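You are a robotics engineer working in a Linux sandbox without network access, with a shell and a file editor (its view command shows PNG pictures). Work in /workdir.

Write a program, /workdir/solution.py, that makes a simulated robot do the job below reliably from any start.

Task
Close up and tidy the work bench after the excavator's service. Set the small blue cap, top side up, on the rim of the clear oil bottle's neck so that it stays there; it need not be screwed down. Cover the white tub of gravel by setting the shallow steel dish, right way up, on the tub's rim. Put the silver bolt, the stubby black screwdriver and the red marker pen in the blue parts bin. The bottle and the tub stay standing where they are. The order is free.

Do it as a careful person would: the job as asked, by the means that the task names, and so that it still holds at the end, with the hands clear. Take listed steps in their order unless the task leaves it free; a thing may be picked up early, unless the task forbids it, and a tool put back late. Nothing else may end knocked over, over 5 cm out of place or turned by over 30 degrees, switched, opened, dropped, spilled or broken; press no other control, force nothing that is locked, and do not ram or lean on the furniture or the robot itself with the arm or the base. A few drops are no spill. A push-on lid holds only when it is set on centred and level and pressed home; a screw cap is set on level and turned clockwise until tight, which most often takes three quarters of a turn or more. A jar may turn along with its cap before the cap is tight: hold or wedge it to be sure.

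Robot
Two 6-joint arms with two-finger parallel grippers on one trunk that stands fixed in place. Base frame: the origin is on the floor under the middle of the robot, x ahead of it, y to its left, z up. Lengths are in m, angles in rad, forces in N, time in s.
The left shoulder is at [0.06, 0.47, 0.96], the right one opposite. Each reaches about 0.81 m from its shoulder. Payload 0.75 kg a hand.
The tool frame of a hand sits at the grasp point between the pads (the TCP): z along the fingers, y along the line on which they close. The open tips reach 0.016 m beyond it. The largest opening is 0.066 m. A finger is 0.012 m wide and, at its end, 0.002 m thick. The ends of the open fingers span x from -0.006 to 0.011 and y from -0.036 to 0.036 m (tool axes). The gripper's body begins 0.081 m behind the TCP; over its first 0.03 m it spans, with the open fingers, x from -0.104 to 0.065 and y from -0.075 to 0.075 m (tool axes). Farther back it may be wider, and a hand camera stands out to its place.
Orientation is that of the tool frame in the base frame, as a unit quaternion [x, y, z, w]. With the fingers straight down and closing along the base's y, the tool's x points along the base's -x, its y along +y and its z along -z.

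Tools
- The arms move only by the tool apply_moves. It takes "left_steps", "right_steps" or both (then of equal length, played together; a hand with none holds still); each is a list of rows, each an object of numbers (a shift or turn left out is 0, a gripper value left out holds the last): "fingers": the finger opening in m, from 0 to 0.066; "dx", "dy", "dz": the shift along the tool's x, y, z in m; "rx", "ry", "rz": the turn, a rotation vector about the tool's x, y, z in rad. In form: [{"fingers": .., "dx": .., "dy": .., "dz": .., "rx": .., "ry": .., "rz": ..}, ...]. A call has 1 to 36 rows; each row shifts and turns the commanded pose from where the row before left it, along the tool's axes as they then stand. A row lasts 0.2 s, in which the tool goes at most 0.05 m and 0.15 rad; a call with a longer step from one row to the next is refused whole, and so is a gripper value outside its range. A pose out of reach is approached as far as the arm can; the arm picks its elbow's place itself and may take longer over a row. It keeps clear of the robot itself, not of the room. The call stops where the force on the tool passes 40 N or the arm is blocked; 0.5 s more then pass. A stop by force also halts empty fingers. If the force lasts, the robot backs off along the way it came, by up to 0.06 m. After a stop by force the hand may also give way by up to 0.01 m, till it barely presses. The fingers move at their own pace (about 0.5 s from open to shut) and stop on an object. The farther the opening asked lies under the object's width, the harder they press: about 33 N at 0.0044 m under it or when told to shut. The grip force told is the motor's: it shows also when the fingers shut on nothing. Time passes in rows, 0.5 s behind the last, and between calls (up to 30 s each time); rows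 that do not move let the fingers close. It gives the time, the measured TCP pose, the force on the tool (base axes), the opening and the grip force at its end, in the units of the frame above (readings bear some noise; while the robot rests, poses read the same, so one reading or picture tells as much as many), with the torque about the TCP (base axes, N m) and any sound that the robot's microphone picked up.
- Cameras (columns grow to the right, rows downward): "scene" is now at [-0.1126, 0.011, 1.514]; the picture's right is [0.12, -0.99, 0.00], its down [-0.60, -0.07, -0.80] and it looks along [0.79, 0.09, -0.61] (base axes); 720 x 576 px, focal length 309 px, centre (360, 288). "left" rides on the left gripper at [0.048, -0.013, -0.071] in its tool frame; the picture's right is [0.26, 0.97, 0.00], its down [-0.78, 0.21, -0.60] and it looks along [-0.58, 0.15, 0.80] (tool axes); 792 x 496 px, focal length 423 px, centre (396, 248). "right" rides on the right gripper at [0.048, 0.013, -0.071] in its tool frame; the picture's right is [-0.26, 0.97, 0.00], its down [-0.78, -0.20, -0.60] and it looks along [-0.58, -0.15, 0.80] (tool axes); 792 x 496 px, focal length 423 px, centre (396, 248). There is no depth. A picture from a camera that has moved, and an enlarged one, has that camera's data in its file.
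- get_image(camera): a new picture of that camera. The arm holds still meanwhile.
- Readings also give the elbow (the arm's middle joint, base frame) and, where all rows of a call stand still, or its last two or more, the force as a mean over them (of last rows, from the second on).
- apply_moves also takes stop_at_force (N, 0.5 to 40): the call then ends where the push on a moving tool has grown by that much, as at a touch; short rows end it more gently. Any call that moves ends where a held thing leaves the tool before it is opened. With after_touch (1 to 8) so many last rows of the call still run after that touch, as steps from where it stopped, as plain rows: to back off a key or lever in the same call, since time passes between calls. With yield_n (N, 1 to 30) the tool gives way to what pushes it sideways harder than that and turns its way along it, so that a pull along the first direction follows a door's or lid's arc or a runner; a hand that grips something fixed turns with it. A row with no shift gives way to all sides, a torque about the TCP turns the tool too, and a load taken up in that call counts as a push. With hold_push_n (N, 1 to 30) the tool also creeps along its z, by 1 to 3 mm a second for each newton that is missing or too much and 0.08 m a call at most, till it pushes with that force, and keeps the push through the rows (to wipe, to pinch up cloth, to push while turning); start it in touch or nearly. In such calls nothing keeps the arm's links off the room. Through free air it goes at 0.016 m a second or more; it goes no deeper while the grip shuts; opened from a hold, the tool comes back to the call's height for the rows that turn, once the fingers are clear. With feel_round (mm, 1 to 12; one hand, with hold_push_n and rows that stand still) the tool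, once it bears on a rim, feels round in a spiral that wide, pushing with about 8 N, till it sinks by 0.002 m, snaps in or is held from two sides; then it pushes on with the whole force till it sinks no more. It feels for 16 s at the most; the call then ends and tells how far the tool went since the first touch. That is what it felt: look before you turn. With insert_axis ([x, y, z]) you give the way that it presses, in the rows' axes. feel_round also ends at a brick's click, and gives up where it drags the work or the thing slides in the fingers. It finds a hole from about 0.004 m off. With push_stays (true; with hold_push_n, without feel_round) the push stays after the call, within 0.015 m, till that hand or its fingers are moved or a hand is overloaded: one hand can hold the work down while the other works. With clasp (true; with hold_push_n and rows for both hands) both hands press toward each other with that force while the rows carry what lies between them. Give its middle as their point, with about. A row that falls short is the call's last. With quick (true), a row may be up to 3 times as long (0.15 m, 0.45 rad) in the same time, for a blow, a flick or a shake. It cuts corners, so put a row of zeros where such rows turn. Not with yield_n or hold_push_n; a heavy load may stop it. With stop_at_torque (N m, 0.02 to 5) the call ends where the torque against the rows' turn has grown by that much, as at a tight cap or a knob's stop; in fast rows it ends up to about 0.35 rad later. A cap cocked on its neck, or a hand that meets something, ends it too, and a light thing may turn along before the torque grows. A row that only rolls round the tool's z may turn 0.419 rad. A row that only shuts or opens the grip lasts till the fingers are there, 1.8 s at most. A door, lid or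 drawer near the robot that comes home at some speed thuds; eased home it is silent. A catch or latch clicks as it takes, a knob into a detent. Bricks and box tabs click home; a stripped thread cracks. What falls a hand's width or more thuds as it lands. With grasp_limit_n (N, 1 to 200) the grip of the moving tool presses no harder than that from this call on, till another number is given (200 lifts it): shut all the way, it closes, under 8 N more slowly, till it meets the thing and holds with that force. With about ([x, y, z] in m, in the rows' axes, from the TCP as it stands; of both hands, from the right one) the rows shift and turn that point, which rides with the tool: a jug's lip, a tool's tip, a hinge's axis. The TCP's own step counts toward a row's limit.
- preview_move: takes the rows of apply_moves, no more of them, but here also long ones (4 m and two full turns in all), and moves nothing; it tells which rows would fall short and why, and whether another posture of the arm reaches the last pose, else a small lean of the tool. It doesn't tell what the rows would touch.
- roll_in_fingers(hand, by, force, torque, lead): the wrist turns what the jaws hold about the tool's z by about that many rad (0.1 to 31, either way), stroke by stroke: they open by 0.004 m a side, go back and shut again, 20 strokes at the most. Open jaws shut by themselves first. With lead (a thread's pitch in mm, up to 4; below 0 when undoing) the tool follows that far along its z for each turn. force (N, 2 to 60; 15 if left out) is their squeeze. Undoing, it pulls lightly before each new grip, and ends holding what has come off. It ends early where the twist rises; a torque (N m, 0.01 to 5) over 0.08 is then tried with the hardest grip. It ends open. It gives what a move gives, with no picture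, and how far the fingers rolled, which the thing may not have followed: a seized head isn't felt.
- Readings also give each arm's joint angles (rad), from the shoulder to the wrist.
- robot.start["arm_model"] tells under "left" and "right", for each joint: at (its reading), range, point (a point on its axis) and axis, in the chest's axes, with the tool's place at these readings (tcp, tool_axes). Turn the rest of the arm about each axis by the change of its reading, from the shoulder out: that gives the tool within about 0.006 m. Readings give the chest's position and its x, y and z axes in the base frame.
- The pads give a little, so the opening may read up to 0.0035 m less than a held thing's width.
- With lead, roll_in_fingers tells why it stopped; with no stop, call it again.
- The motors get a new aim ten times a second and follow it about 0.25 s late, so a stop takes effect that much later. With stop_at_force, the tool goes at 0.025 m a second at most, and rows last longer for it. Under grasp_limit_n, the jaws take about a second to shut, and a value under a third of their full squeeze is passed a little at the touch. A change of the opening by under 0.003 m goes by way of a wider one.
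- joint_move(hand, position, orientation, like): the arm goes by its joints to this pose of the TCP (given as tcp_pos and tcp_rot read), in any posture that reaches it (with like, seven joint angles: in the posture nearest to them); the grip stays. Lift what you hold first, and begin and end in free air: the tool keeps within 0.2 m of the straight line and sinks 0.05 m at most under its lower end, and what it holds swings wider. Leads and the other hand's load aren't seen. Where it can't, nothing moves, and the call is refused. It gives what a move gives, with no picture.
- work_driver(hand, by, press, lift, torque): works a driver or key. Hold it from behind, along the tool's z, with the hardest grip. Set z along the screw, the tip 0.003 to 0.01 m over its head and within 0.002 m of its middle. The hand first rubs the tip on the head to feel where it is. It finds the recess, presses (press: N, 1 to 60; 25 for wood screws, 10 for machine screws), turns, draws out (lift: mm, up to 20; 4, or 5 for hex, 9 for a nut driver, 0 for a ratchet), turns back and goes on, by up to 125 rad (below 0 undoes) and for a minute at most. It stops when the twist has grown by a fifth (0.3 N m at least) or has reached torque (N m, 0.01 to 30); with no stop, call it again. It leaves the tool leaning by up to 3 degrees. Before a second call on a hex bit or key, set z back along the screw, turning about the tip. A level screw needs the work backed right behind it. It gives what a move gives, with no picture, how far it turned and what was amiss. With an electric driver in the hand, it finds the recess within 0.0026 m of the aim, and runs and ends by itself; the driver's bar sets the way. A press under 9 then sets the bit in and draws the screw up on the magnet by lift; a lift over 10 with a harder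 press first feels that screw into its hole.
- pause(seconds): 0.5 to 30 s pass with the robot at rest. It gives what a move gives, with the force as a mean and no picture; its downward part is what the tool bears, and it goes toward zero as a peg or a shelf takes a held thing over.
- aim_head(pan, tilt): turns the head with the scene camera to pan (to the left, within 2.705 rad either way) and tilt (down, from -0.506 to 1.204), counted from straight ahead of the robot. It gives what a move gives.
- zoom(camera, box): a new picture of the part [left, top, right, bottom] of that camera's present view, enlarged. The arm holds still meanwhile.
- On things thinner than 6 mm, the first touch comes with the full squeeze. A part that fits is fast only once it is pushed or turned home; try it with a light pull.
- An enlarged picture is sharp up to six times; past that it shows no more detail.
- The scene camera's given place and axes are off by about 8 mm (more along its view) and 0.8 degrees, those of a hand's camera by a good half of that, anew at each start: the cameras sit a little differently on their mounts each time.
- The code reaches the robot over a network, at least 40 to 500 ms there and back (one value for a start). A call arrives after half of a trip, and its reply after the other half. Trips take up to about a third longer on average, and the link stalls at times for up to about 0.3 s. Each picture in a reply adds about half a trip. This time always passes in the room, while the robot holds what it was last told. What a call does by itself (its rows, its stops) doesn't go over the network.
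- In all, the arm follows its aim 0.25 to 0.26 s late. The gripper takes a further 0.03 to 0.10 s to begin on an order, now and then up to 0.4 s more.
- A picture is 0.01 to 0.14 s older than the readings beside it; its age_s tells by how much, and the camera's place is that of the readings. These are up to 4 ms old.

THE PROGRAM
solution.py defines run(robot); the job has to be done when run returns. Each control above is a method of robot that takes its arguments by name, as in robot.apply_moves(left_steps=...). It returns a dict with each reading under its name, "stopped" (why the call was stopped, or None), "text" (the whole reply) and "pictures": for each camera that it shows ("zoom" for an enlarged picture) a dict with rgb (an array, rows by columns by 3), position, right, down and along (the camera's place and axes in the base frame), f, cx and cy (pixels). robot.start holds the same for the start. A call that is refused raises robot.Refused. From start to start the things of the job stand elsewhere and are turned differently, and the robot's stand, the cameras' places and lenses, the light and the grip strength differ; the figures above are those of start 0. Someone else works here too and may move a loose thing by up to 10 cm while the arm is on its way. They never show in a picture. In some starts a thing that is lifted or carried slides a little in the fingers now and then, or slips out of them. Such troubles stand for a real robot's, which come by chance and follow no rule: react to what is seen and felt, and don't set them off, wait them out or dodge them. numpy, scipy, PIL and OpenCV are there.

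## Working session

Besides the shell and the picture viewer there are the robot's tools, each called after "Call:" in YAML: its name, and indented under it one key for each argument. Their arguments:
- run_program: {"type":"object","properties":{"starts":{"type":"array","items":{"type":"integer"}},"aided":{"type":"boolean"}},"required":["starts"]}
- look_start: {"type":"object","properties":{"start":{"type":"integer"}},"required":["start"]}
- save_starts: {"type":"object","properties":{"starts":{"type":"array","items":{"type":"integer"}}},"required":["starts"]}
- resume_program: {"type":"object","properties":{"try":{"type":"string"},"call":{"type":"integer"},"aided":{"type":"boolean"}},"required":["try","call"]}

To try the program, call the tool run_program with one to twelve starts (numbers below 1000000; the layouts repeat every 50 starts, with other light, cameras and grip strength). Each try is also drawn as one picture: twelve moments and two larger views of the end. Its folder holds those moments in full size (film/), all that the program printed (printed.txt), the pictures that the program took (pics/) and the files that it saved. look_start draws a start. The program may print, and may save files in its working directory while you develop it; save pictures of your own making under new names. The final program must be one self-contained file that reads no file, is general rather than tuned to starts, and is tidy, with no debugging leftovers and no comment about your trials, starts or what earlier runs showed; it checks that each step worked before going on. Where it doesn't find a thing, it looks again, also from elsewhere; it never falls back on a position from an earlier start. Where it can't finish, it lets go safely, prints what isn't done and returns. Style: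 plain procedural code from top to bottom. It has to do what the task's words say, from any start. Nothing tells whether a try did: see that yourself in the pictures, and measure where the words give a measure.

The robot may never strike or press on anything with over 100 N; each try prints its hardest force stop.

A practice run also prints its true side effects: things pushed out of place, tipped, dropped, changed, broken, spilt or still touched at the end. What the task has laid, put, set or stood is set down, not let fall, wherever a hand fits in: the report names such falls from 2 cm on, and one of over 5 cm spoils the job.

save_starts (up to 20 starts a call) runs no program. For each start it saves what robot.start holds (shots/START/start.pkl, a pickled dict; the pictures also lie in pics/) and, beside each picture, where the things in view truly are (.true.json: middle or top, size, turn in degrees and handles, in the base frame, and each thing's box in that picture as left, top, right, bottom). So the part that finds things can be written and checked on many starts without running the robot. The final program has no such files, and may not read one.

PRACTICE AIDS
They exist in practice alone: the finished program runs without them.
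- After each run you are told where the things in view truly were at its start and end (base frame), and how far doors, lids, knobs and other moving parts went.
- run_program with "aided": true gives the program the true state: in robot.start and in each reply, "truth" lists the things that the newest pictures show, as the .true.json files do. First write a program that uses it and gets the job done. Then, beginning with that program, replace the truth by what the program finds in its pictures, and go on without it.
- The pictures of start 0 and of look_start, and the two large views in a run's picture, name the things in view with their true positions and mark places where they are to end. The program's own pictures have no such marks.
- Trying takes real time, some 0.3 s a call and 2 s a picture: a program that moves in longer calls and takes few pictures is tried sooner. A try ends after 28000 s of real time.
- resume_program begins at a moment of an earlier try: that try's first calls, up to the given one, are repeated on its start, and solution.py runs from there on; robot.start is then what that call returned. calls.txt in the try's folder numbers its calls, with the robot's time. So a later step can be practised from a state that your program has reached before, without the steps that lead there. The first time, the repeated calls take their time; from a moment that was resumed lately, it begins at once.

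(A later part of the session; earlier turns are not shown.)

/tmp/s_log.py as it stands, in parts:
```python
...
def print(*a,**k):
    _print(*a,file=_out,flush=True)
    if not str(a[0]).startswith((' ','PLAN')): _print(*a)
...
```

```bash
cd /workdir && cat parts/p1_arm.py
```

```text
# ---------------------------------------------------------------- geometry

def turn(axis, angle):
    """Rotation matrices about the x, y or z axis (0, 1 or 2)."""
    c, s = np.cos(angle), np.sin(angle)
    i, j = (axis + 1) % 3, (axis + 2) % 3
    m = np.zeros(np.shape(c) + (3, 3))
    m[..., axis, axis] = 1
    m[..., i, i], m[..., i, j], m[..., j, i], m[..., j, j] = c, -s, s, c
    return m


def rotation(vector):
    return Rotation.from_rotvec(vector).as_matrix()


def rotation_vector(matrix):
    return Rotation.from_matrix(matrix).as_rotvec()


def frame(position, axes):
    """Poses as 4 x 4 matrices."""
    position, axes = np.asarray(position, float), np.asarray(axes, float)
    pose = np.zeros(np.broadcast_shapes(position.shape[:-1], axes.shape[:-2]) + (4, 4))
    pose[..., :3, :3], pose[..., :3, 3], pose[..., 3, 3] = axes, position, 1
    return pose


def shifted(pose, offset):
    return frame(pose[..., :3, 3] + offset, pose[..., :3, :3])


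def carry(pose, points):
    """Points given in a pose's axes, in the base frame."""
    return points @ np.swapaxes(pose[..., :3, :3], -1, -2) + pose[..., None, :3, 3]


def length(vectors):
    return np.linalg.norm(vectors, axis=-1)


def unit(vectors):
    return vectors / np.maximum(length(vectors), 1e-9)[..., None]


def excess(value):
    return np.maximum(value, 0)


def heading(angle):
    return np.stack([np.cos(angle), np.sin(angle), np.zeros(np.shape(angle))], -1)


def grid(*values):
    """All combinations of the values, one flat array for each argument."""
    return [a.ravel() for a in np.meshgrid(*values, indexing="ij")]


def block(xs, ys, zs):
    """Points that fill a box; each argument is from, to and count."""
    return np.stack(grid(*(np.linspace(*span) for span in (xs, ys, zs))), -1)


# ---------------------------------------------------------------- the arms

SHOULDER = {"left": np.array([0.06, 0.47, 0.96]), "right": np.array([0.06, -0.47, 0.96])}
UPPER_ARM, FOREARM, WRIST = np.array([0.06, 0.0, 0.3]), 0.3, 0.2
JOINT_LOW = np.array([-1.5, -1.2, 0.5, -1.9, 0.25, -2.95])
JOINT_HIGH = np.array([1.5, 1.12, 2.5, 1.9, 2.15, 2.95])
# With the elbow straighter than this, the joints' friction alone can read as enough force for a stop.
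STRETCHED = 1.0
OPEN, EMPTY, STILL = 0.066, 0.0012, {"dx": 0.0}


def link_frames(hand, q):
    """Poses of upper arm, forearm, wrist housing and tool."""
    q = np.asarray(q)
    upper = turn(2, q[..., 0]) @ turn(1, q[..., 1])
    elbow = SHOULDER[hand] + upper @ UPPER_ARM
    fore = upper @ turn(1, q[..., 2] - np.pi / 2)
    wrist = elbow + fore[..., 0] * FOREARM
    housing = fore @ turn(0, q[..., 3])
    tool = housing @ turn(1, q[..., 4]) @ turn(0, q[..., 5]) @ turn(1, np.pi / 2)
    return (frame(SHOULDER[hand], upper), frame(elbow, fore), frame(wrist, housing),
            frame(wrist + tool[..., 2] * WRIST, tool))


def tool_at(hand, q):
    return link_frames(hand, q)[3]


def solve_joints(hand, pose):
    """Joint angles for tool poses, elbow up."""
    axes = pose[..., :3, :3]
    wrist = pose[..., :3, 3] - axes[..., 2] * WRIST - SHOULDER[hand]
    upper, bend = length(UPPER_ARM), np.arctan2(UPPER_ARM[0], UPPER_ARM[2])
    cosine = (length(wrist) ** 2 - upper ** 2 - FOREARM ** 2) / (2 * upper * FOREARM)
    elbow = np.arccos(np.clip(cosine, -1, 1))
    rise = (np.arctan2(wrist[..., 2], length(wrist[..., :2]))
            + np.arctan2(FOREARM * np.sin(elbow), upper + FOREARM * np.cos(elbow)))
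    waist = np.arctan2(wrist[..., 1], wrist[..., 0])
    fore = turn(2, waist) @ turn(1, elbow - rise)
    m = np.swapaxes(fore, -1, -2) @ axes @ turn(1, -np.pi / 2)
    return np.stack([waist, np.pi / 2 - bend - rise, elbow + bend,
                     np.arctan2(m[..., 1, 0], -m[..., 2, 0]),
                     np.arccos(np.clip(m[..., 0, 0], -1, 1)),
                     np.arctan2(m[..., 0, 1], m[..., 0, 2])], -1)


def joints_for(hand, pose):
    """Joint angles for tool poses; NaN where the arm does not get there."""
    q = solve_joints(hand, pose)
    return np.where(((q > JOINT_LOW) & (q < JOINT_HIGH)).all(-1)[..., None], q, np.nan)


def bearing(hand, point):
    """Direction of a point as seen from the shoulder."""
    away = np.asarray(point)[..., :2] - SHOULDER[hand][:2]
    return np.arctan2(away[..., 1], away[..., 0])


def pointing(direction, lean, roll):
    """Tool axes: fingers down, leaning out toward a direction, rolled about themselves."""
    return turn(2, direction) @ turn(1, np.pi - lean) @ turn(2, roll)


def arm_errors(hand, calibration):
    """How an arm's foot is displaced, and how far its joints lie from their readings."""
    numbers = calibration[ARM_PART[hand]]
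    tilt = rotation(numbers[15:18])
    return frame(SHOULDER[hand] + numbers[12:15] - tilt @ SHOULDER[hand], tilt), numbers[:6]


def tool_for_reading(hand, reading, calibration):
    foot, offsets = arm_errors(hand, calibration)
    return foot @ tool_at(hand, reading + offsets)


def reading_for(S, hand, q):
    foot, offsets = arm_errors(hand, S.calibration)
    return solve_joints(hand, np.linalg.inv(foot) @ tool_at(hand, q)) - offsets


def read_joints(S, hand):
    axes = Rotation.from_quat(S.reply[hand + "_tcp_rot"]).as_matrix()
    return solve_joints(hand, frame(S.reply[hand + "_tcp_pos"], axes))


def true_tool(S, hand):
    return tool_for_reading(hand, read_joints(S, hand), S.calibration)


def true_joints(S, hand):
    """The posture in which a faultless arm would hold its tool as this one does."""
    return solve_joints(hand, true_tool(S, hand))


def finger_gap(S, hand):
    return S.reply[hand + "_finger_gap"]


def trailing(hand, q):
    """Reading minus aim of each joint after a move up and after a move down its scale."""
    reach = [(pose[:3, 3] - SHOULDER[hand]) @ heading(q[0]) for pose in link_frames(hand, q)]
    shoulder = max(np.dot(reach, [0, 0.047, 0.052, 0.026]), 0.009)
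    return (-np.array([0.003, 0.002, 0.010, 0.003, 0.003, 0.003]),
            np.array([0.003, shoulder, 0.008, 0.003, 0.007, 0.003]))


def tool_rows(hand, aims, pace):
    """Rows of apply_moves that take the tool through these joint angles."""
    aims = np.array(aims)
    poses = tool_at(hand, aims)
    steps = np.linalg.inv(poses[:-1]) @ poses[1:]
    effort = np.maximum(length(steps[:, :3, 3]) / 0.044, length(rotation_vector(steps[:, :3, :3])) / 0.13)
    effort = np.r_[0, np.cumsum(effort / pace + 1e-6)]
    marks = np.linspace(0, effort[-1], int(effort[-1]) + 2)
    poses = tool_at(hand, np.stack([np.interp(marks, effort, joint) for joint in aims.T], -1))
    steps = np.linalg.inv(poses[:-1]) @ poses[1:]
    rows = np.c_[steps[:, :3, 3], rotation_vector(steps[:, :3, :3])]
    return [dict(zip(("dx", "dy", "dz", "rx", "ry", "rz"), map(float, row))) for row in rows]


def play(S, hand, rows):
    """Play some rows; gives the reason if they were stopped."""
    for first in range(0, len(rows), 36):
        try:
            S.reply = S.robot.apply_moves(**{hand + "_steps": rows[first:first + 36]})
        except S.robot.Refused as refusal:
            raise Trouble(f"a move of the {hand} arm was refused: {refusal}") from refusal
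        if S.reply["stopped"]:
            S.lag[hand] = np.mean(trailing(hand, read_joints(S, hand)), 0)
            break
    return S.reply["stopped"]


def send(S, hand, rows):
    """Move an arm; tells whether it went all the way. Only a stretched arm may be stopped without a fault."""
    stopped = play(S, hand, rows)
    if stopped and ("force" not in stopped or read_joints(S, hand)[2] > STRETCHED):
        raise Trouble(f"the {hand} arm was {stopped}")
    return not stopped


def follow(S, hand, q, pace):
    """Move to true joint angles, aiming ahead by what each joint will trail."""
    here, q = read_joints(S, hand), reading_for(S, hand, q)
    lag = np.where(np.abs(q - here) < 0.002, S.lag[hand], np.where(q > here, *trailing(hand, q)))
    shares = np.linspace(0, 1, int(np.abs(q - here).max() / 0.05) + 2)[1:, None]
    aims = np.r_[[here - S.lag[hand]], here + shares * (q - here) - lag]
    if send(S, hand, tool_rows(hand, aims, pace) + [STILL]):
        here = read_joints(S, hand)
        S.lag[hand] = np.clip(here - aims[-1], *trailing(hand, here))


def nudge(S, hand, change):
    """Change the joints' aims a little, as they stand."""
    aim = read_joints(S, hand) - S.lag[hand]
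    if send(S, hand, tool_rows(hand, [aim, aim + change], 0.1) + [STILL]):
        S.lag[hand] = read_joints(S, hand) - aim - change


def miss(S, hand, q):
    """Distance of the fingertips and the gripper's body from where these joints put them."""
    points = np.array([[0, 0, 0.01], [0.03, 0, 0], [0, 0.03, -0.03]])
    return length(carry(true_tool(S, hand), points) - carry(tool_at(hand, q), points)).max()


def raised(q, angle):
    """Postures with the shoulder lifted."""
    return q - np.multiply.outer(angle, [0, 1, 0, 0, 0, 0])


def at_height(hand, q, height):
    """Postures whose shoulder is turned till the tool stands at a height."""
    for _ in range(3):
        tool = tool_at(hand, q)[..., :3, 3]
        q = raised(q, (height - tool[..., 2]) / length(tool[..., :2] - SHOULDER[hand][:2]))
    return q


def move_to(S, hand, q, pace, tolerance=0.02):
    """Go to a posture and make sure that the arm has got there."""
    for allowed in (0.004, tolerance, tolerance + 0.008, tolerance + 0.008):
        if miss(S, hand, q) > allowed:
            follow(S, hand, q, pace)
    if miss(S, hand, q) > tolerance + 0.008:
        raise Trouble(f"something holds the {hand} arm up")


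def take_aim(S, hand, target, point, tolerance):
    """Turn the light wrist till lowering the shoulder alone will bring a point of the tool to its place."""
    def error(q):
        lowered = tool_at(hand, at_height(hand, q, target[2, 3]))
        return (carry(lowered, point[None]) - carry(target, point[None]))[..., 0, :2]

    for _ in range(5):
        q = true_joints(S, hand)
        if length(error(q)) < tolerance:
            break
        slopes = (error(q + 0.001 * np.eye(6)[3:5]) - error(q)) / 0.001
        q[3:5] -= np.linalg.solve(slopes @ slopes.T + 0.03 ** 2 * np.eye(2), slopes @ error(q))
        follow(S, hand, q, pace=0.5)


def lower(S, hand, height, press):
    """Lower the tool by the shoulder alone, to a height or till it bears on something; gives how far it stays above."""
    # A shoulder that last moved up does not follow till its aim has come through the slack of its friction.
    if S.lag[hand][1] > 0.025:
        nudge(S, hand, -raised(np.zeros(6), S.lag[hand][1] - 0.018))
    tool = true_tool(S, hand)[:3, 3]
    slack = excess(S.lag[hand][1] + 0.005) * length((tool - SHOULDER[hand])[:2])
    above, lost = tool[2] - height, -slack
    while above > 0.0007 and lost < press:
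        q, step = true_joints(S, hand), np.clip(0.5 * above, 0.002, 0.006)
        nudge(S, hand, at_height(hand, q, height + above - step) - q)
        before, above = above, true_tool(S, hand)[2, 3] - height
        lost = max(lost + step - (before - above), -slack if height + above > tool[2] - 0.003 else 0)
    return above


def descend(S, hand, target, height, point):
    """Line up over a pose of the tool, and come down toward it by the shoulder alone."""
    move_to(S, hand, at_height(hand, solve_joints(hand, target), true_tool(S, hand)[2, 3]), 0.4, 0.01)
    take_aim(S, hand, target, point, 0.002)
    move_to(S, hand, at_height(hand, true_joints(S, hand), target[2, 3] + height), 0.4, 0.012)


def hover(S, hand, target, point):
    """Come to rest just above a pose of the tool, on the way down to it."""
    descend(S, hand, target, 0.02, point)
    lower(S, hand, target[2, 3] + 0.008, 0.012)
    take_aim(S, hand, target, point, 0.0012)


def lifted(hand, q, height):
    """A posture with the tool higher: straight up, or by the shoulder where that would stretch the arm."""
    pose = shifted(tool_at(hand, q), height * UP)
    straight = joints_for(hand, pose)
    return straight if straight[2] > STRETCHED else at_height(hand, q, pose[2, 3])


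def lift(S, hand, height):
    move_to(S, hand, lifted(hand, true_joints(S, hand), height), 0.4, 0.015)


def set_fingers(S, hand, opening):
    """Open or shut the fingers; a stop halts them, and then the order is given again."""
    for _ in range(6):
        if abs(finger_gap(S, hand) - opening) < 0.002 or not play(S, hand, [{"fingers": float(opening)}, STILL, STILL]):
            return
    raise Trouble(f"the {hand} fingers do not move")
```

```bash
cd /workdir && ls runs/035_start47/pics | grep png | grep -v zoom | tr '\n' ' '; cat dev/pics.py; cat parts/p6_job.py
```

```text
000_left.png 000_right.png 000_scene.png 015_left.png 017_left.png 020_left.png 023_left.png 026_left.png 030_right.png 032_right.png 035_right.png 038_right.png 041_right.png 056_left.png 065_left.png 094_left.png 110_left.png 112_left.png 121_left.png 157_left.png 172_left.png 181_left.png 206_left.png 220_right.png 230_right.png 261_right.png 270_right.png 276_right.png 279_right.png 291_right.png 300_right.png 314_left.png 323_left.png 326_left.png 329_left.png 359_right.png 365_right.png 371_right.png 375_right.png 394_right.png exec(open('/workdir/dev/lib.py').read())
L=load(sys.argv[1]); ks=[int(k) for k in sys.argv[2].split(',')]; sc=float(sys.argv[3]) if len(sys.argv)>3 else 0.6
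mont([bgr(rgb(list(L[k][2]['pictures'].values())[0])) for k in ks],'/workdir/view/m.png',int(sys.argv[4]) if len(sys.argv)>4 else 3,sc,[f"{k} {L[k][1].get('tag')}" for k in ks])
# ---------------------------------------------------------------- looking around

# Where the left hand looks at the bench from above: its place, lean and roll. The right hand mirrors it.
SWEEP = (([0.33, 0.42, 1.17], 0, 0), ([0.5, 0.4, 1.17], 0.3, 1.5), ([0.5, 0.1, 1.17], 0.6, -1.0),
         ([0.42, 0.2, 1.17], 0.2, 2.6), ([0.42, 0.25, 1.17], 0.2, -1.4))
UPPER_ARM_BOX = block((-0.04, 0.1, 2), (-0.04, 0.04, 2), (0, 0.34, 2))
FOREARM_BOX = block((-0.04, 0.33, 2), (-0.045, 0.045, 2), (-0.04, 0.04, 2))


def travel(S, hand, q):
    if not np.isfinite(q).all():
        raise Trouble(f"a place is out of the {hand} arm's reach")
    for posture, pace in zip((*plan_way(S, hand, q), q), (0.5, 1.0, 0.5)):
        move_to(S, hand, posture, pace)


def park(S):
    """Bring both arms out of the way; one that meets something tries again from higher up."""
    for hand in HANDS:
        home = joints_for(hand, frame([0.3, SHOULDER[hand][1], 1.19], pointing(0, 0, 0)))
        if miss(S, hand, home) > 0.02:
            try:
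                travel(S, hand, home)
            except Trouble:
                lift(S, hand, LIFT)
                travel(S, hand, home)


def tie_in(S, shot, reach):
    tie = tie_to_map(S, shot, reach)
    if tie:
        S.ties.append(tie)
        refit_calibration(S)


def look(S, hand):
    """A view from a hand's camera, which also betters the calibration."""
    shot = hand_shot(S, hand)
    tie_in(S, shot, 15)
    return sight(S, shot)


def glance(S, name):
    """The scene camera's view of a thing's surroundings, without what the arms and their load cover."""
    middle = project(true_camera(S, S.scene), S.things[name][:3, 3] + size_of(name)[2] / 2 * UP)
    left, top = np.clip(middle / 4 + [-90, 72], 0, [540, 432])
    shot = scene_shot(S, [int(left)], [int(top)])
    for hand in HANDS:
        upper, fore, _, tool = link_frames(hand, true_joints(S, hand))
        fingers = np.concatenate([finger_points(FINGER, side, finger_gap(S, hand)) for side in (-1, 1)])
        for pose, points in ((upper, UPPER_ARM_BOX), (fore, FOREARM_BOX), (tool, GRIPPER), (tool, fingers),
                             (tool, np.r_[S.load, [PAD]])):
            shot.seen &= ~outline_mask(true_camera(S, shot), carry(pose, points), shot.seen.shape, 8)
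    return sight(S, shot)


def sweep(S, hand):
    """Shots of a hand's half of the bench from above."""
    side, shots = np.sign(SHOULDER[hand][1]), []
    set_fingers(S, hand, OPEN)
    for place, lean, roll in SWEEP:
        place = np.multiply(place, [1, side, 1])
        move_to(S, hand, joints_for(hand, frame(place, pointing(bearing(hand, place), lean, roll * side))), 1.0)
        shots.append(hand_shot(S, hand))
    park(S)
    return shots


def calibrate(S):
    """Fit the cameras and the arms' joints to one another by the bench's mottling; gives the hands' views."""
    park(S)
    S.reply = S.robot.aim_head(pan=0.0, tilt=0.77)
    S.scene, shots = scene_shot(S), []
    draw_map(S)
    for hand in HANDS:
        own = sweep(S, hand)
        for shot in own:
            tie_in(S, shot, 60)
        S.fingertips.append(fingertip_pixels(S, own))
        shots += own
    draw_map(S)
    S.ties = [tie for tie in (tie_to_map(S, shot, 6) for shot in shots) if tie]
    refit_calibration(S)
    return [sight(S, shot) for shot in shots]


def survey(S, views=()):
    """With the arms out of the way, see in the scene camera's picture where everything is now."""
    park(S)
    S.scene, S.surveyed = scene_shot(S), S.reply["time"]
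    draw_map(S)
    view = sight(S, S.scene)
    for name in LARGE + RODS + ("cap",):
        if name in S.things and support(S, name) != "bin":
            fit = expect(S, view, name)
            if fit.there and support(S, name) == "bench":
                note(S, name, fit.pose)
            elif fit.gone and not find_on_bench(S, [view], name) and support(S, name) == "bench":
                # A thing that is missing may lie on its goal and hide it.
                if all(other in S.things for other in GOALS if GOALS[other] == name):
                    del S.things[name]
        elif name not in S.things and name != S.held and not find_on_bench(S, [view], name):
            find_on_bench(S, views, name)


def inspect(S, goal, hand=None):
    """Look from close by at what lies in or on a goal; a hand that is not there yet goes there and back."""
    place = S.things[goal][:3, 3] + (SEAT_Z[goal] - BENCH_Z + 0.15) * UP
    arm = hand or min(HANDS, key=lambda arm: length(place - SHOULDER[arm]))
    like = true_joints(S, arm) if hand else solve_joints(arm, frame(place, pointing(bearing(arm, place), 0.4, 0)))
    posture = plan_look(S, arm, goal, np.clip(like, JOINT_LOW, JOINT_HIGH))
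    travel(S, arm, posture)
    set_fingers(S, arm, OPEN)
    view = look(S, arm)
    if goal == "bin":
        track(S, view, goal)
        find_in_bin(S, view)
    else:
        find_on_rim(S, view, next(name for name in GOALS if GOALS[name] == goal))
    park(S)


def seek(S, name):
    """Look from elsewhere for a thing that the scene camera does not show."""
    if GOALS.get(name) in S.things:
        inspect(S, GOALS[name])
    if name not in S.things:
        find_on_bench(S, [sight(S, shot) for hand in HANDS for shot in sweep(S, hand)], name)
    if name not in S.things:
        raise Trouble(f"the {name} is nowhere to be seen")


# ---------------------------------------------------------------- moving a thing

MOST_DETOURS = 4


def check_grip(S, plan):
    if finger_gap(S, plan.hand) < EMPTY:
        raise Trouble(f"the {plan.name} has slipped out of the fingers")


def check_unmoved(S, view, name, tolerance):
    fit = expect(S, view, name)
    if fit.gone or fit.there and displacement(name, fit.pose, S.things[name]) > tolerance:
        raise Trouble(f"the {name} has moved")


def grasp(S, plan):
    """Go to a thing, looking at it on the way, and shut the fingers on it."""
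    hand, name = plan.hand, plan.name
    set_fingers(S, hand, plan.opening)
    for _ in range(3):
        former = S.things[name]
        if not grip_cost(S, name, grip_space(S, name), hand, (former @ plan.grip)[None], plan.opening)[0] < BLOCKED:
            raise Trouble(f"the {name} needs another grip")
        travel(S, hand, before_grip(hand, former @ plan.grip))
        if not track(S, look(S, hand), name):
            del S.things[name]
            raise Trouble(f"the {name} is not where it was")
        if displacement(name, S.things[name], former) < 0.006:
            break
    tool = S.things[name] @ plan.grip
    hover(S, hand, tool, PAD)
    check_unmoved(S, sight(S, hand_shot(S, hand)), name, 0.008)
    if lower(S, hand, tool[2, 3], 0.005) > 0.005:
        raise Trouble(f"the fingers do not get down round the {name}")
    set_fingers(S, hand, 0)
    if not GRIPS[name].width[0] < finger_gap(S, hand) < GRIPS[name].width[1]:
        raise Trouble(f"the {name} is not between the fingers")


def pick_up(S, plan):
    hand, name = plan.hand, plan.name
    grasp(S, plan)
    S.held, S.sources[name] = name, S.things.pop(name)
    plan.hold = shifted(plan.hold, (true_tool(S, hand) - S.sources[name] @ plan.grip)[2, 3] * UP)
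    S.load = carry(np.linalg.inv(plan.hold), surface_points(name))
    lift(S, hand, LIFT)
    check_load(S, plan)


def check_load(S, plan):
    """Make sure that a thing is still held; what has to go on a rim is also measured in the fingers."""
    check_grip(S, plan)
    if plan.name not in RODS:
        see_load(S, sight(S, hand_shot(S, plan.hand)), plan)


def drawn_in(hand, tool, distance):
    """A pose a little nearer to the shoulder: a hand that bears on something drifts outward."""
    return shifted(tool, -distance * heading(bearing(hand, tool[:3, 3])))


def centre_cap(S, plan, inward):
    """Steer the cap over or onto the neck, with both in one picture; gives the tool's height at the rim."""
    hand = plan.hand
    for _ in range(4):
        view = sight(S, hand_shot(S, hand))
        cap, seen = see_load(S, view, plan)
        neck = standing(*S.things["bottle"][:2, 3], 0, SEAT_Z["bottle"] + SINK)
        fit = fit_pose(screened(view, {"cap": cap}), "neck", neck, 0.005 * np.eye(3, 6))
        if not seen or fit.share < 0.15 or fit.score < SEEN_FROM["neck"]:
            raise Trouble("the cap and the neck are not both in sight")
        before = true_tool(S, hand)
        target = drawn_in(hand, shifted(before, fit.pose[:3, 3] - cap[:3, 3]), inward)
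        if before[2, 3] < target[2, 3] + 0.001:
            follow(S, hand, at_height(hand, true_joints(S, hand), target[2, 3] + 0.012), 0.4)
        lower(S, hand, target[2, 3] + 0.004, 0.012)
        take_aim(S, hand, target, np.linalg.inv(plan.hold)[:3, 3], 0.0004)
        after = true_tool(S, hand)
        if length((after - before)[:3, 3]) < 0.001 or after[2, 3] < target[2, 3] - 0.005:
            break
    return target[2, 3]


def put_down(S, plan):
    hand, name, goal = plan.hand, plan.name, plan.goal
    if goal not in (*S.things, "bench"):
        raise Trouble(f"the {goal} is out of sight")
    plan_placing(S, plan)
    travel(S, hand, arc(hand, plan.target @ plan.hold, BIN_HEIGHT + 0.015 if goal == "bin" else LIFT + SINK)[0])
    check_load(S, plan)
    tool, middle = plan.target @ plan.hold, np.linalg.inv(plan.hold)[:3, 3]
    if goal == "bin":
        check_unmoved(S, glance(S, goal), goal, 0.008)
        descend(S, hand, tool, 0.05, middle)
    if goal != "bench":
        check_unmoved(S, glance(S, goal), goal, 0.008 if goal == "bin" else 0.004)
    if goal in ("bin", "bench"):
        hover(S, hand, tool, middle)
        seated = lower(S, hand, tool[2, 3] - 0.001, 0.005) + fall_height(name, goal, plan.target) < MOST_FALL
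    else:
        hover(S, hand, drawn_in(hand, shifted(tool, SINK * UP), 0.0025), middle)
        if name == "cap":
            seated = any(lower(S, hand, centre_cap(S, plan, inward) - 0.006, 0.004) < 0.0025
                         for inward in (0.001, 0.002, 0))
        else:
            seated = 0.002 < lower(S, hand, tool[2, 3] - 0.03, 0.006) < 0.057
    if not seated:
        raise Trouble(f"the {name} does not come to rest where it should")
    check_grip(S, plan)
    let_go(S, plan)
    S.things[name] = plan.target
    S.dropped.discard(name)


def let_go(S, plan):
    set_fingers(S, plan.hand, np.clip(finger_gap(S, plan.hand), GRIPS[plan.name].opening, OPEN))
    S.held, S.load = None, NO_LOAD
    lift(S, plan.hand, LIFT)


def deliver(S, plan):
    """Put a held thing at its goal; if that does not work, on a free spot of the bench."""
    for goal in [plan.goal] * 3 + ["bench"] * 2:
        if goal != plan.goal:
            plan.goal, plan.then = goal, None
        try:
            return put_down(S, plan)
        except Trouble as trouble:
            check_grip(S, plan)
            print(f"Trying again: {trouble}.")
            lift(S, plan.hand, 0.025)
            survey(S)
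            check_load(S, plan)
    raise Trouble(f"there is no place for the {plan.name}")


def give_up(S, plan):
    """Empty the hand; what it still holds is set back where it was taken from."""
    try:
        if S.held and finger_gap(S, plan.hand) > EMPTY:
            tool = S.sources[plan.name] @ plan.grip
            travel(S, plan.hand, arc(plan.hand, tool, LIFT)[0])
            lower(S, plan.hand, tool[2, 3], 0.012)
    finally:
        if S.held and finger_gap(S, plan.hand) <= EMPTY:
            S.dropped.add(plan.name)
        let_go(S, plan)


def transfer(S, plan):
    try:
        pick_up(S, plan)
        deliver(S, plan)
    except Trouble as trouble:
        print(f"Starting over: {trouble}.")
        S.failures[plan.hand].append(solve_joints(plan.hand, S.sources[plan.name] @ plan.grip))
        return give_up(S, plan)
    if plan.goal == "bench":
        S.detours[plan.name] += 1
    else:
        inspect(S, plan.goal, plan.hand)


def make_room(S, name, cost):
    """Slide the bin a little, once at the most, if that makes a part easier to put in; tells whether it was tried."""
    plan = name in RODS and not S.bin_slid and choose_slide(S, name, 0.8 * min(cost, BLOCKED))
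    if not plan:
        return False
    try:
        grasp(S, plan)
        S.bin_slid = True
        move_to(S, plan.hand, solve_joints(plan.hand, shifted(true_tool(S, plan.hand), plan.shift)), 0.2, 0.01)
        note(S, "bin", shifted(S.things["bin"], plan.shift))
    finally:
        let_go(S, plan)
    return True


def bring(S, name, may_wait):
    """Get a thing to its goal; it may wait if that is hard, or easier once the others are out of the way."""
    for _ in range(4):
        if S.reply["time"] > S.surveyed:
            survey(S)
        for needed in (GOALS[name], name):
            if needed not in S.things:
                seek(S, needed)
        if is_done(S, name):
            return
        if S.detours[name] > MOST_DETOURS:
            raise Trouble(f"the {name} keeps ending on the bench")
        S.sources[name] = S.things[name]
        plan = choose_transfer(S, name)
        if may_wait and plan.cost > EASY:
            if plan.cost > TIGHT or cost_among(S, name, all_else_done(S, name)) < 0.7 * plan.cost:
                return
        if plan.cost > TIGHT and make_room(S, name, plan.cost):
            continue
        if plan.cost > BLOCKED:
            raise Trouble(f"the {name} is hard to get at")
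        transfer(S, plan)


# ---------------------------------------------------------------- the job

def run(robot):
    S = SimpleNamespace(robot=robot, reply=robot.start, lag={hand: np.zeros(6) for hand in HANDS},
                        calibration=np.zeros(len(CALIBRATION_SPREAD)), ties=[], fingertips=[],
                        things={}, sources={}, held=None, load=NO_LOAD, dropped=set(), bin_slid=False,
                        detours=dict.fromkeys(GOALS, 0), failures={hand: [] for hand in HANDS})
    try:
        survey(S, calibrate(S))
        for may_wait, name in itertools.product((True, False, False), GOALS):
            try:
                bring(S, name, may_wait)
            except Trouble as trouble:
                print(f"Left for later: {trouble}.")
        park(S)
    except Trouble as trouble:
        print(f"Stopped: {trouble}.")
    undone = [f"the {name} has not been set down at the {goal}" for name, goal in GOALS.items()
              if name in S.dropped or not is_done(S, name)]
    print("Not done: " + "; ".join(undone) + "." if undone else "All done.")
```

```bash
cd /workdir && cp solution.py /workdir/dev/solution_10of10.py && cat > solution.py <<'E'
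def run(robot):
    print(robot.start["text"][:1500])
    r = robot.get_image(camera="scene")
    r = robot.get_image(camera="right")
    r = robot.zoom(camera="scene", box=[280,120,520,312])
E
```

```text
(no output)
```

Call:
resume_program:
  try: "035_start47"
  call: 203

```text
start 47: the program ran to its end; ended at 361 s after 3 calls; force stops 2, the hardest at 40 N; side effects: dish is still touched; picture: runs/036_start47/film.png
truly, at the start (base frame, m): lid middle [0.54, -0.45, 0.908], turned -90.0 degrees; bottle of hydraulic oil middle [0.54, -0.343, 0.994], turned -178.0 degrees; steel parts dish middle [0.622, 0.017, 0.921], turned -179.0 degrees; tub of model gravel middle [0.508, -0.159, 0.943], turned -31.0 degrees; marker pen middle [0.495, 0.36, 0.909], turned 179.0 degrees; parts bin middle [0.585, 0.199, 0.962], turned 91.0 degrees; stubby screwdriver middle [0.459, 0.04, 0.916], turned -44.0 degrees; bolt middle [0.368, -0.031, 0.909], turned 87.0 degrees; kitchen scale tare button middle [0.634, 0.405, 0.919], slid to -0.0 (shut 0.0, open 0.002)
truly, at the end (base frame, m): lid middle [0.54, -0.45, 0.908], turned -90.0 degrees; bottle of hydraulic oil middle [0.54, -0.343, 0.994], turned -178.0 degrees; steel parts dish middle [0.62, 0.018, 0.924], turned -179.0 degrees; tub of model gravel middle [0.508, -0.159, 0.943], turned -31.0 degrees; marker pen middle [0.589, 0.205, 0.913], turned -114.0 degrees; parts bin middle [0.585, 0.199, 0.962], turned 91.0 degrees; stubby screwdriver middle [0.664, 0.2, 0.913], turned -106.0 degrees; bolt middle [0.631, 0.177, 0.913], turned 103.0 degrees; test card middle [0.77, 0.01, 0.901]; left bench drawer middle [0.518, 0.265, 0.789], slid to 0.0 (shut 0.0, open 0.34); charger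 start key middle [0.802, 0.241, 0.941], slid to -0.0 (shut 0.0, open 0.002); rubber stamp middle [0.9, 0.03, 0.939], turned -90.0 degrees; kitchen scale tare button middle [0.634, 0.405, 0.919], slid to -0.0 (shut 0.0, open 0.002); battery pack with the green stripe middle [0.93, 0.13, 0.914], turned -86.0 degrees; pack charger middle [0.878, 0.27, 0.92], turned -90.0 degrees; right bench drawer middle [0.518, -0.32, 0.789], slid to 0.0 (shut 0.0, open 0.34)
truly, parts that move: kitchen scale tare button slides from 0 (shut) to 2 (open) mm: -0 at the start, -0 to -0 on the way, -0 at the end; left bench drawer slides from 0 (shut) to 340 (open) mm: 0 at the start, 0 to 0 on the way, 0 at the end; right bench drawer slides from 0 (shut) to 340 (open) mm: 0 at the start, 0 to 0 on the way, 0 at the end; charger start key slides from 0 (shut) to 2 (open) mm: -0 at the start, -0 to -0 on the way, -0 at the end
time: 359.4
left_tcp_pos: [0.2957, 0.4759, 1.1895]
left_tcp_rot: [0.016, 0.999, 0.034, 0.0]
left_ft_force: [-2.2, 0.3, -4.3]
left_ft_torque: [-0.07, -0.21, -0.04]
left_finger_gap: 0.0659
left_gripper_force: 0.1
left_joint angles: [0.031, -0.316, 0.0, 1.457, -0.075, 2.002, -0.031]
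left_elbow: [0.0211, 0.4698, 1.2644]
right_tcp_pos: [0.5559, 0.0458, 0.9314]
right_tcp_rot: [-0.586, 0.692, 0.075, 0.415]
right_ft_force: [1.8, 0.5, 0.6]
right_ft_torque: [0.0, 0.27, 0.03]
right_finger_gap: 0.0052
right_gripper_force: 33.7
right_joint angles: [0.784, 0.867, 0.0, 0.866, 0.143, 0.546, -0.709]
right_elbow: [0.2488, -0.2835, 1.1084]
right joints allow a turn about the tool's z of: [3.665, -2.269]
chest position: [0.0002, 0.0001, 0.9599]
chest axes: [[1.0, 0.0, -0.0001], [0.0, 1.0, 0.0], [0.0001, 0.0, 1.0]]
head pan, tilt: [-0.002, 0.77]
stops so far: 2, the hardest at 40 N
stopped in row 5 (right hand): the force on the tool passed its limit at 40 N (the readings are from after the stop); the commanded pose is now the measured one
```

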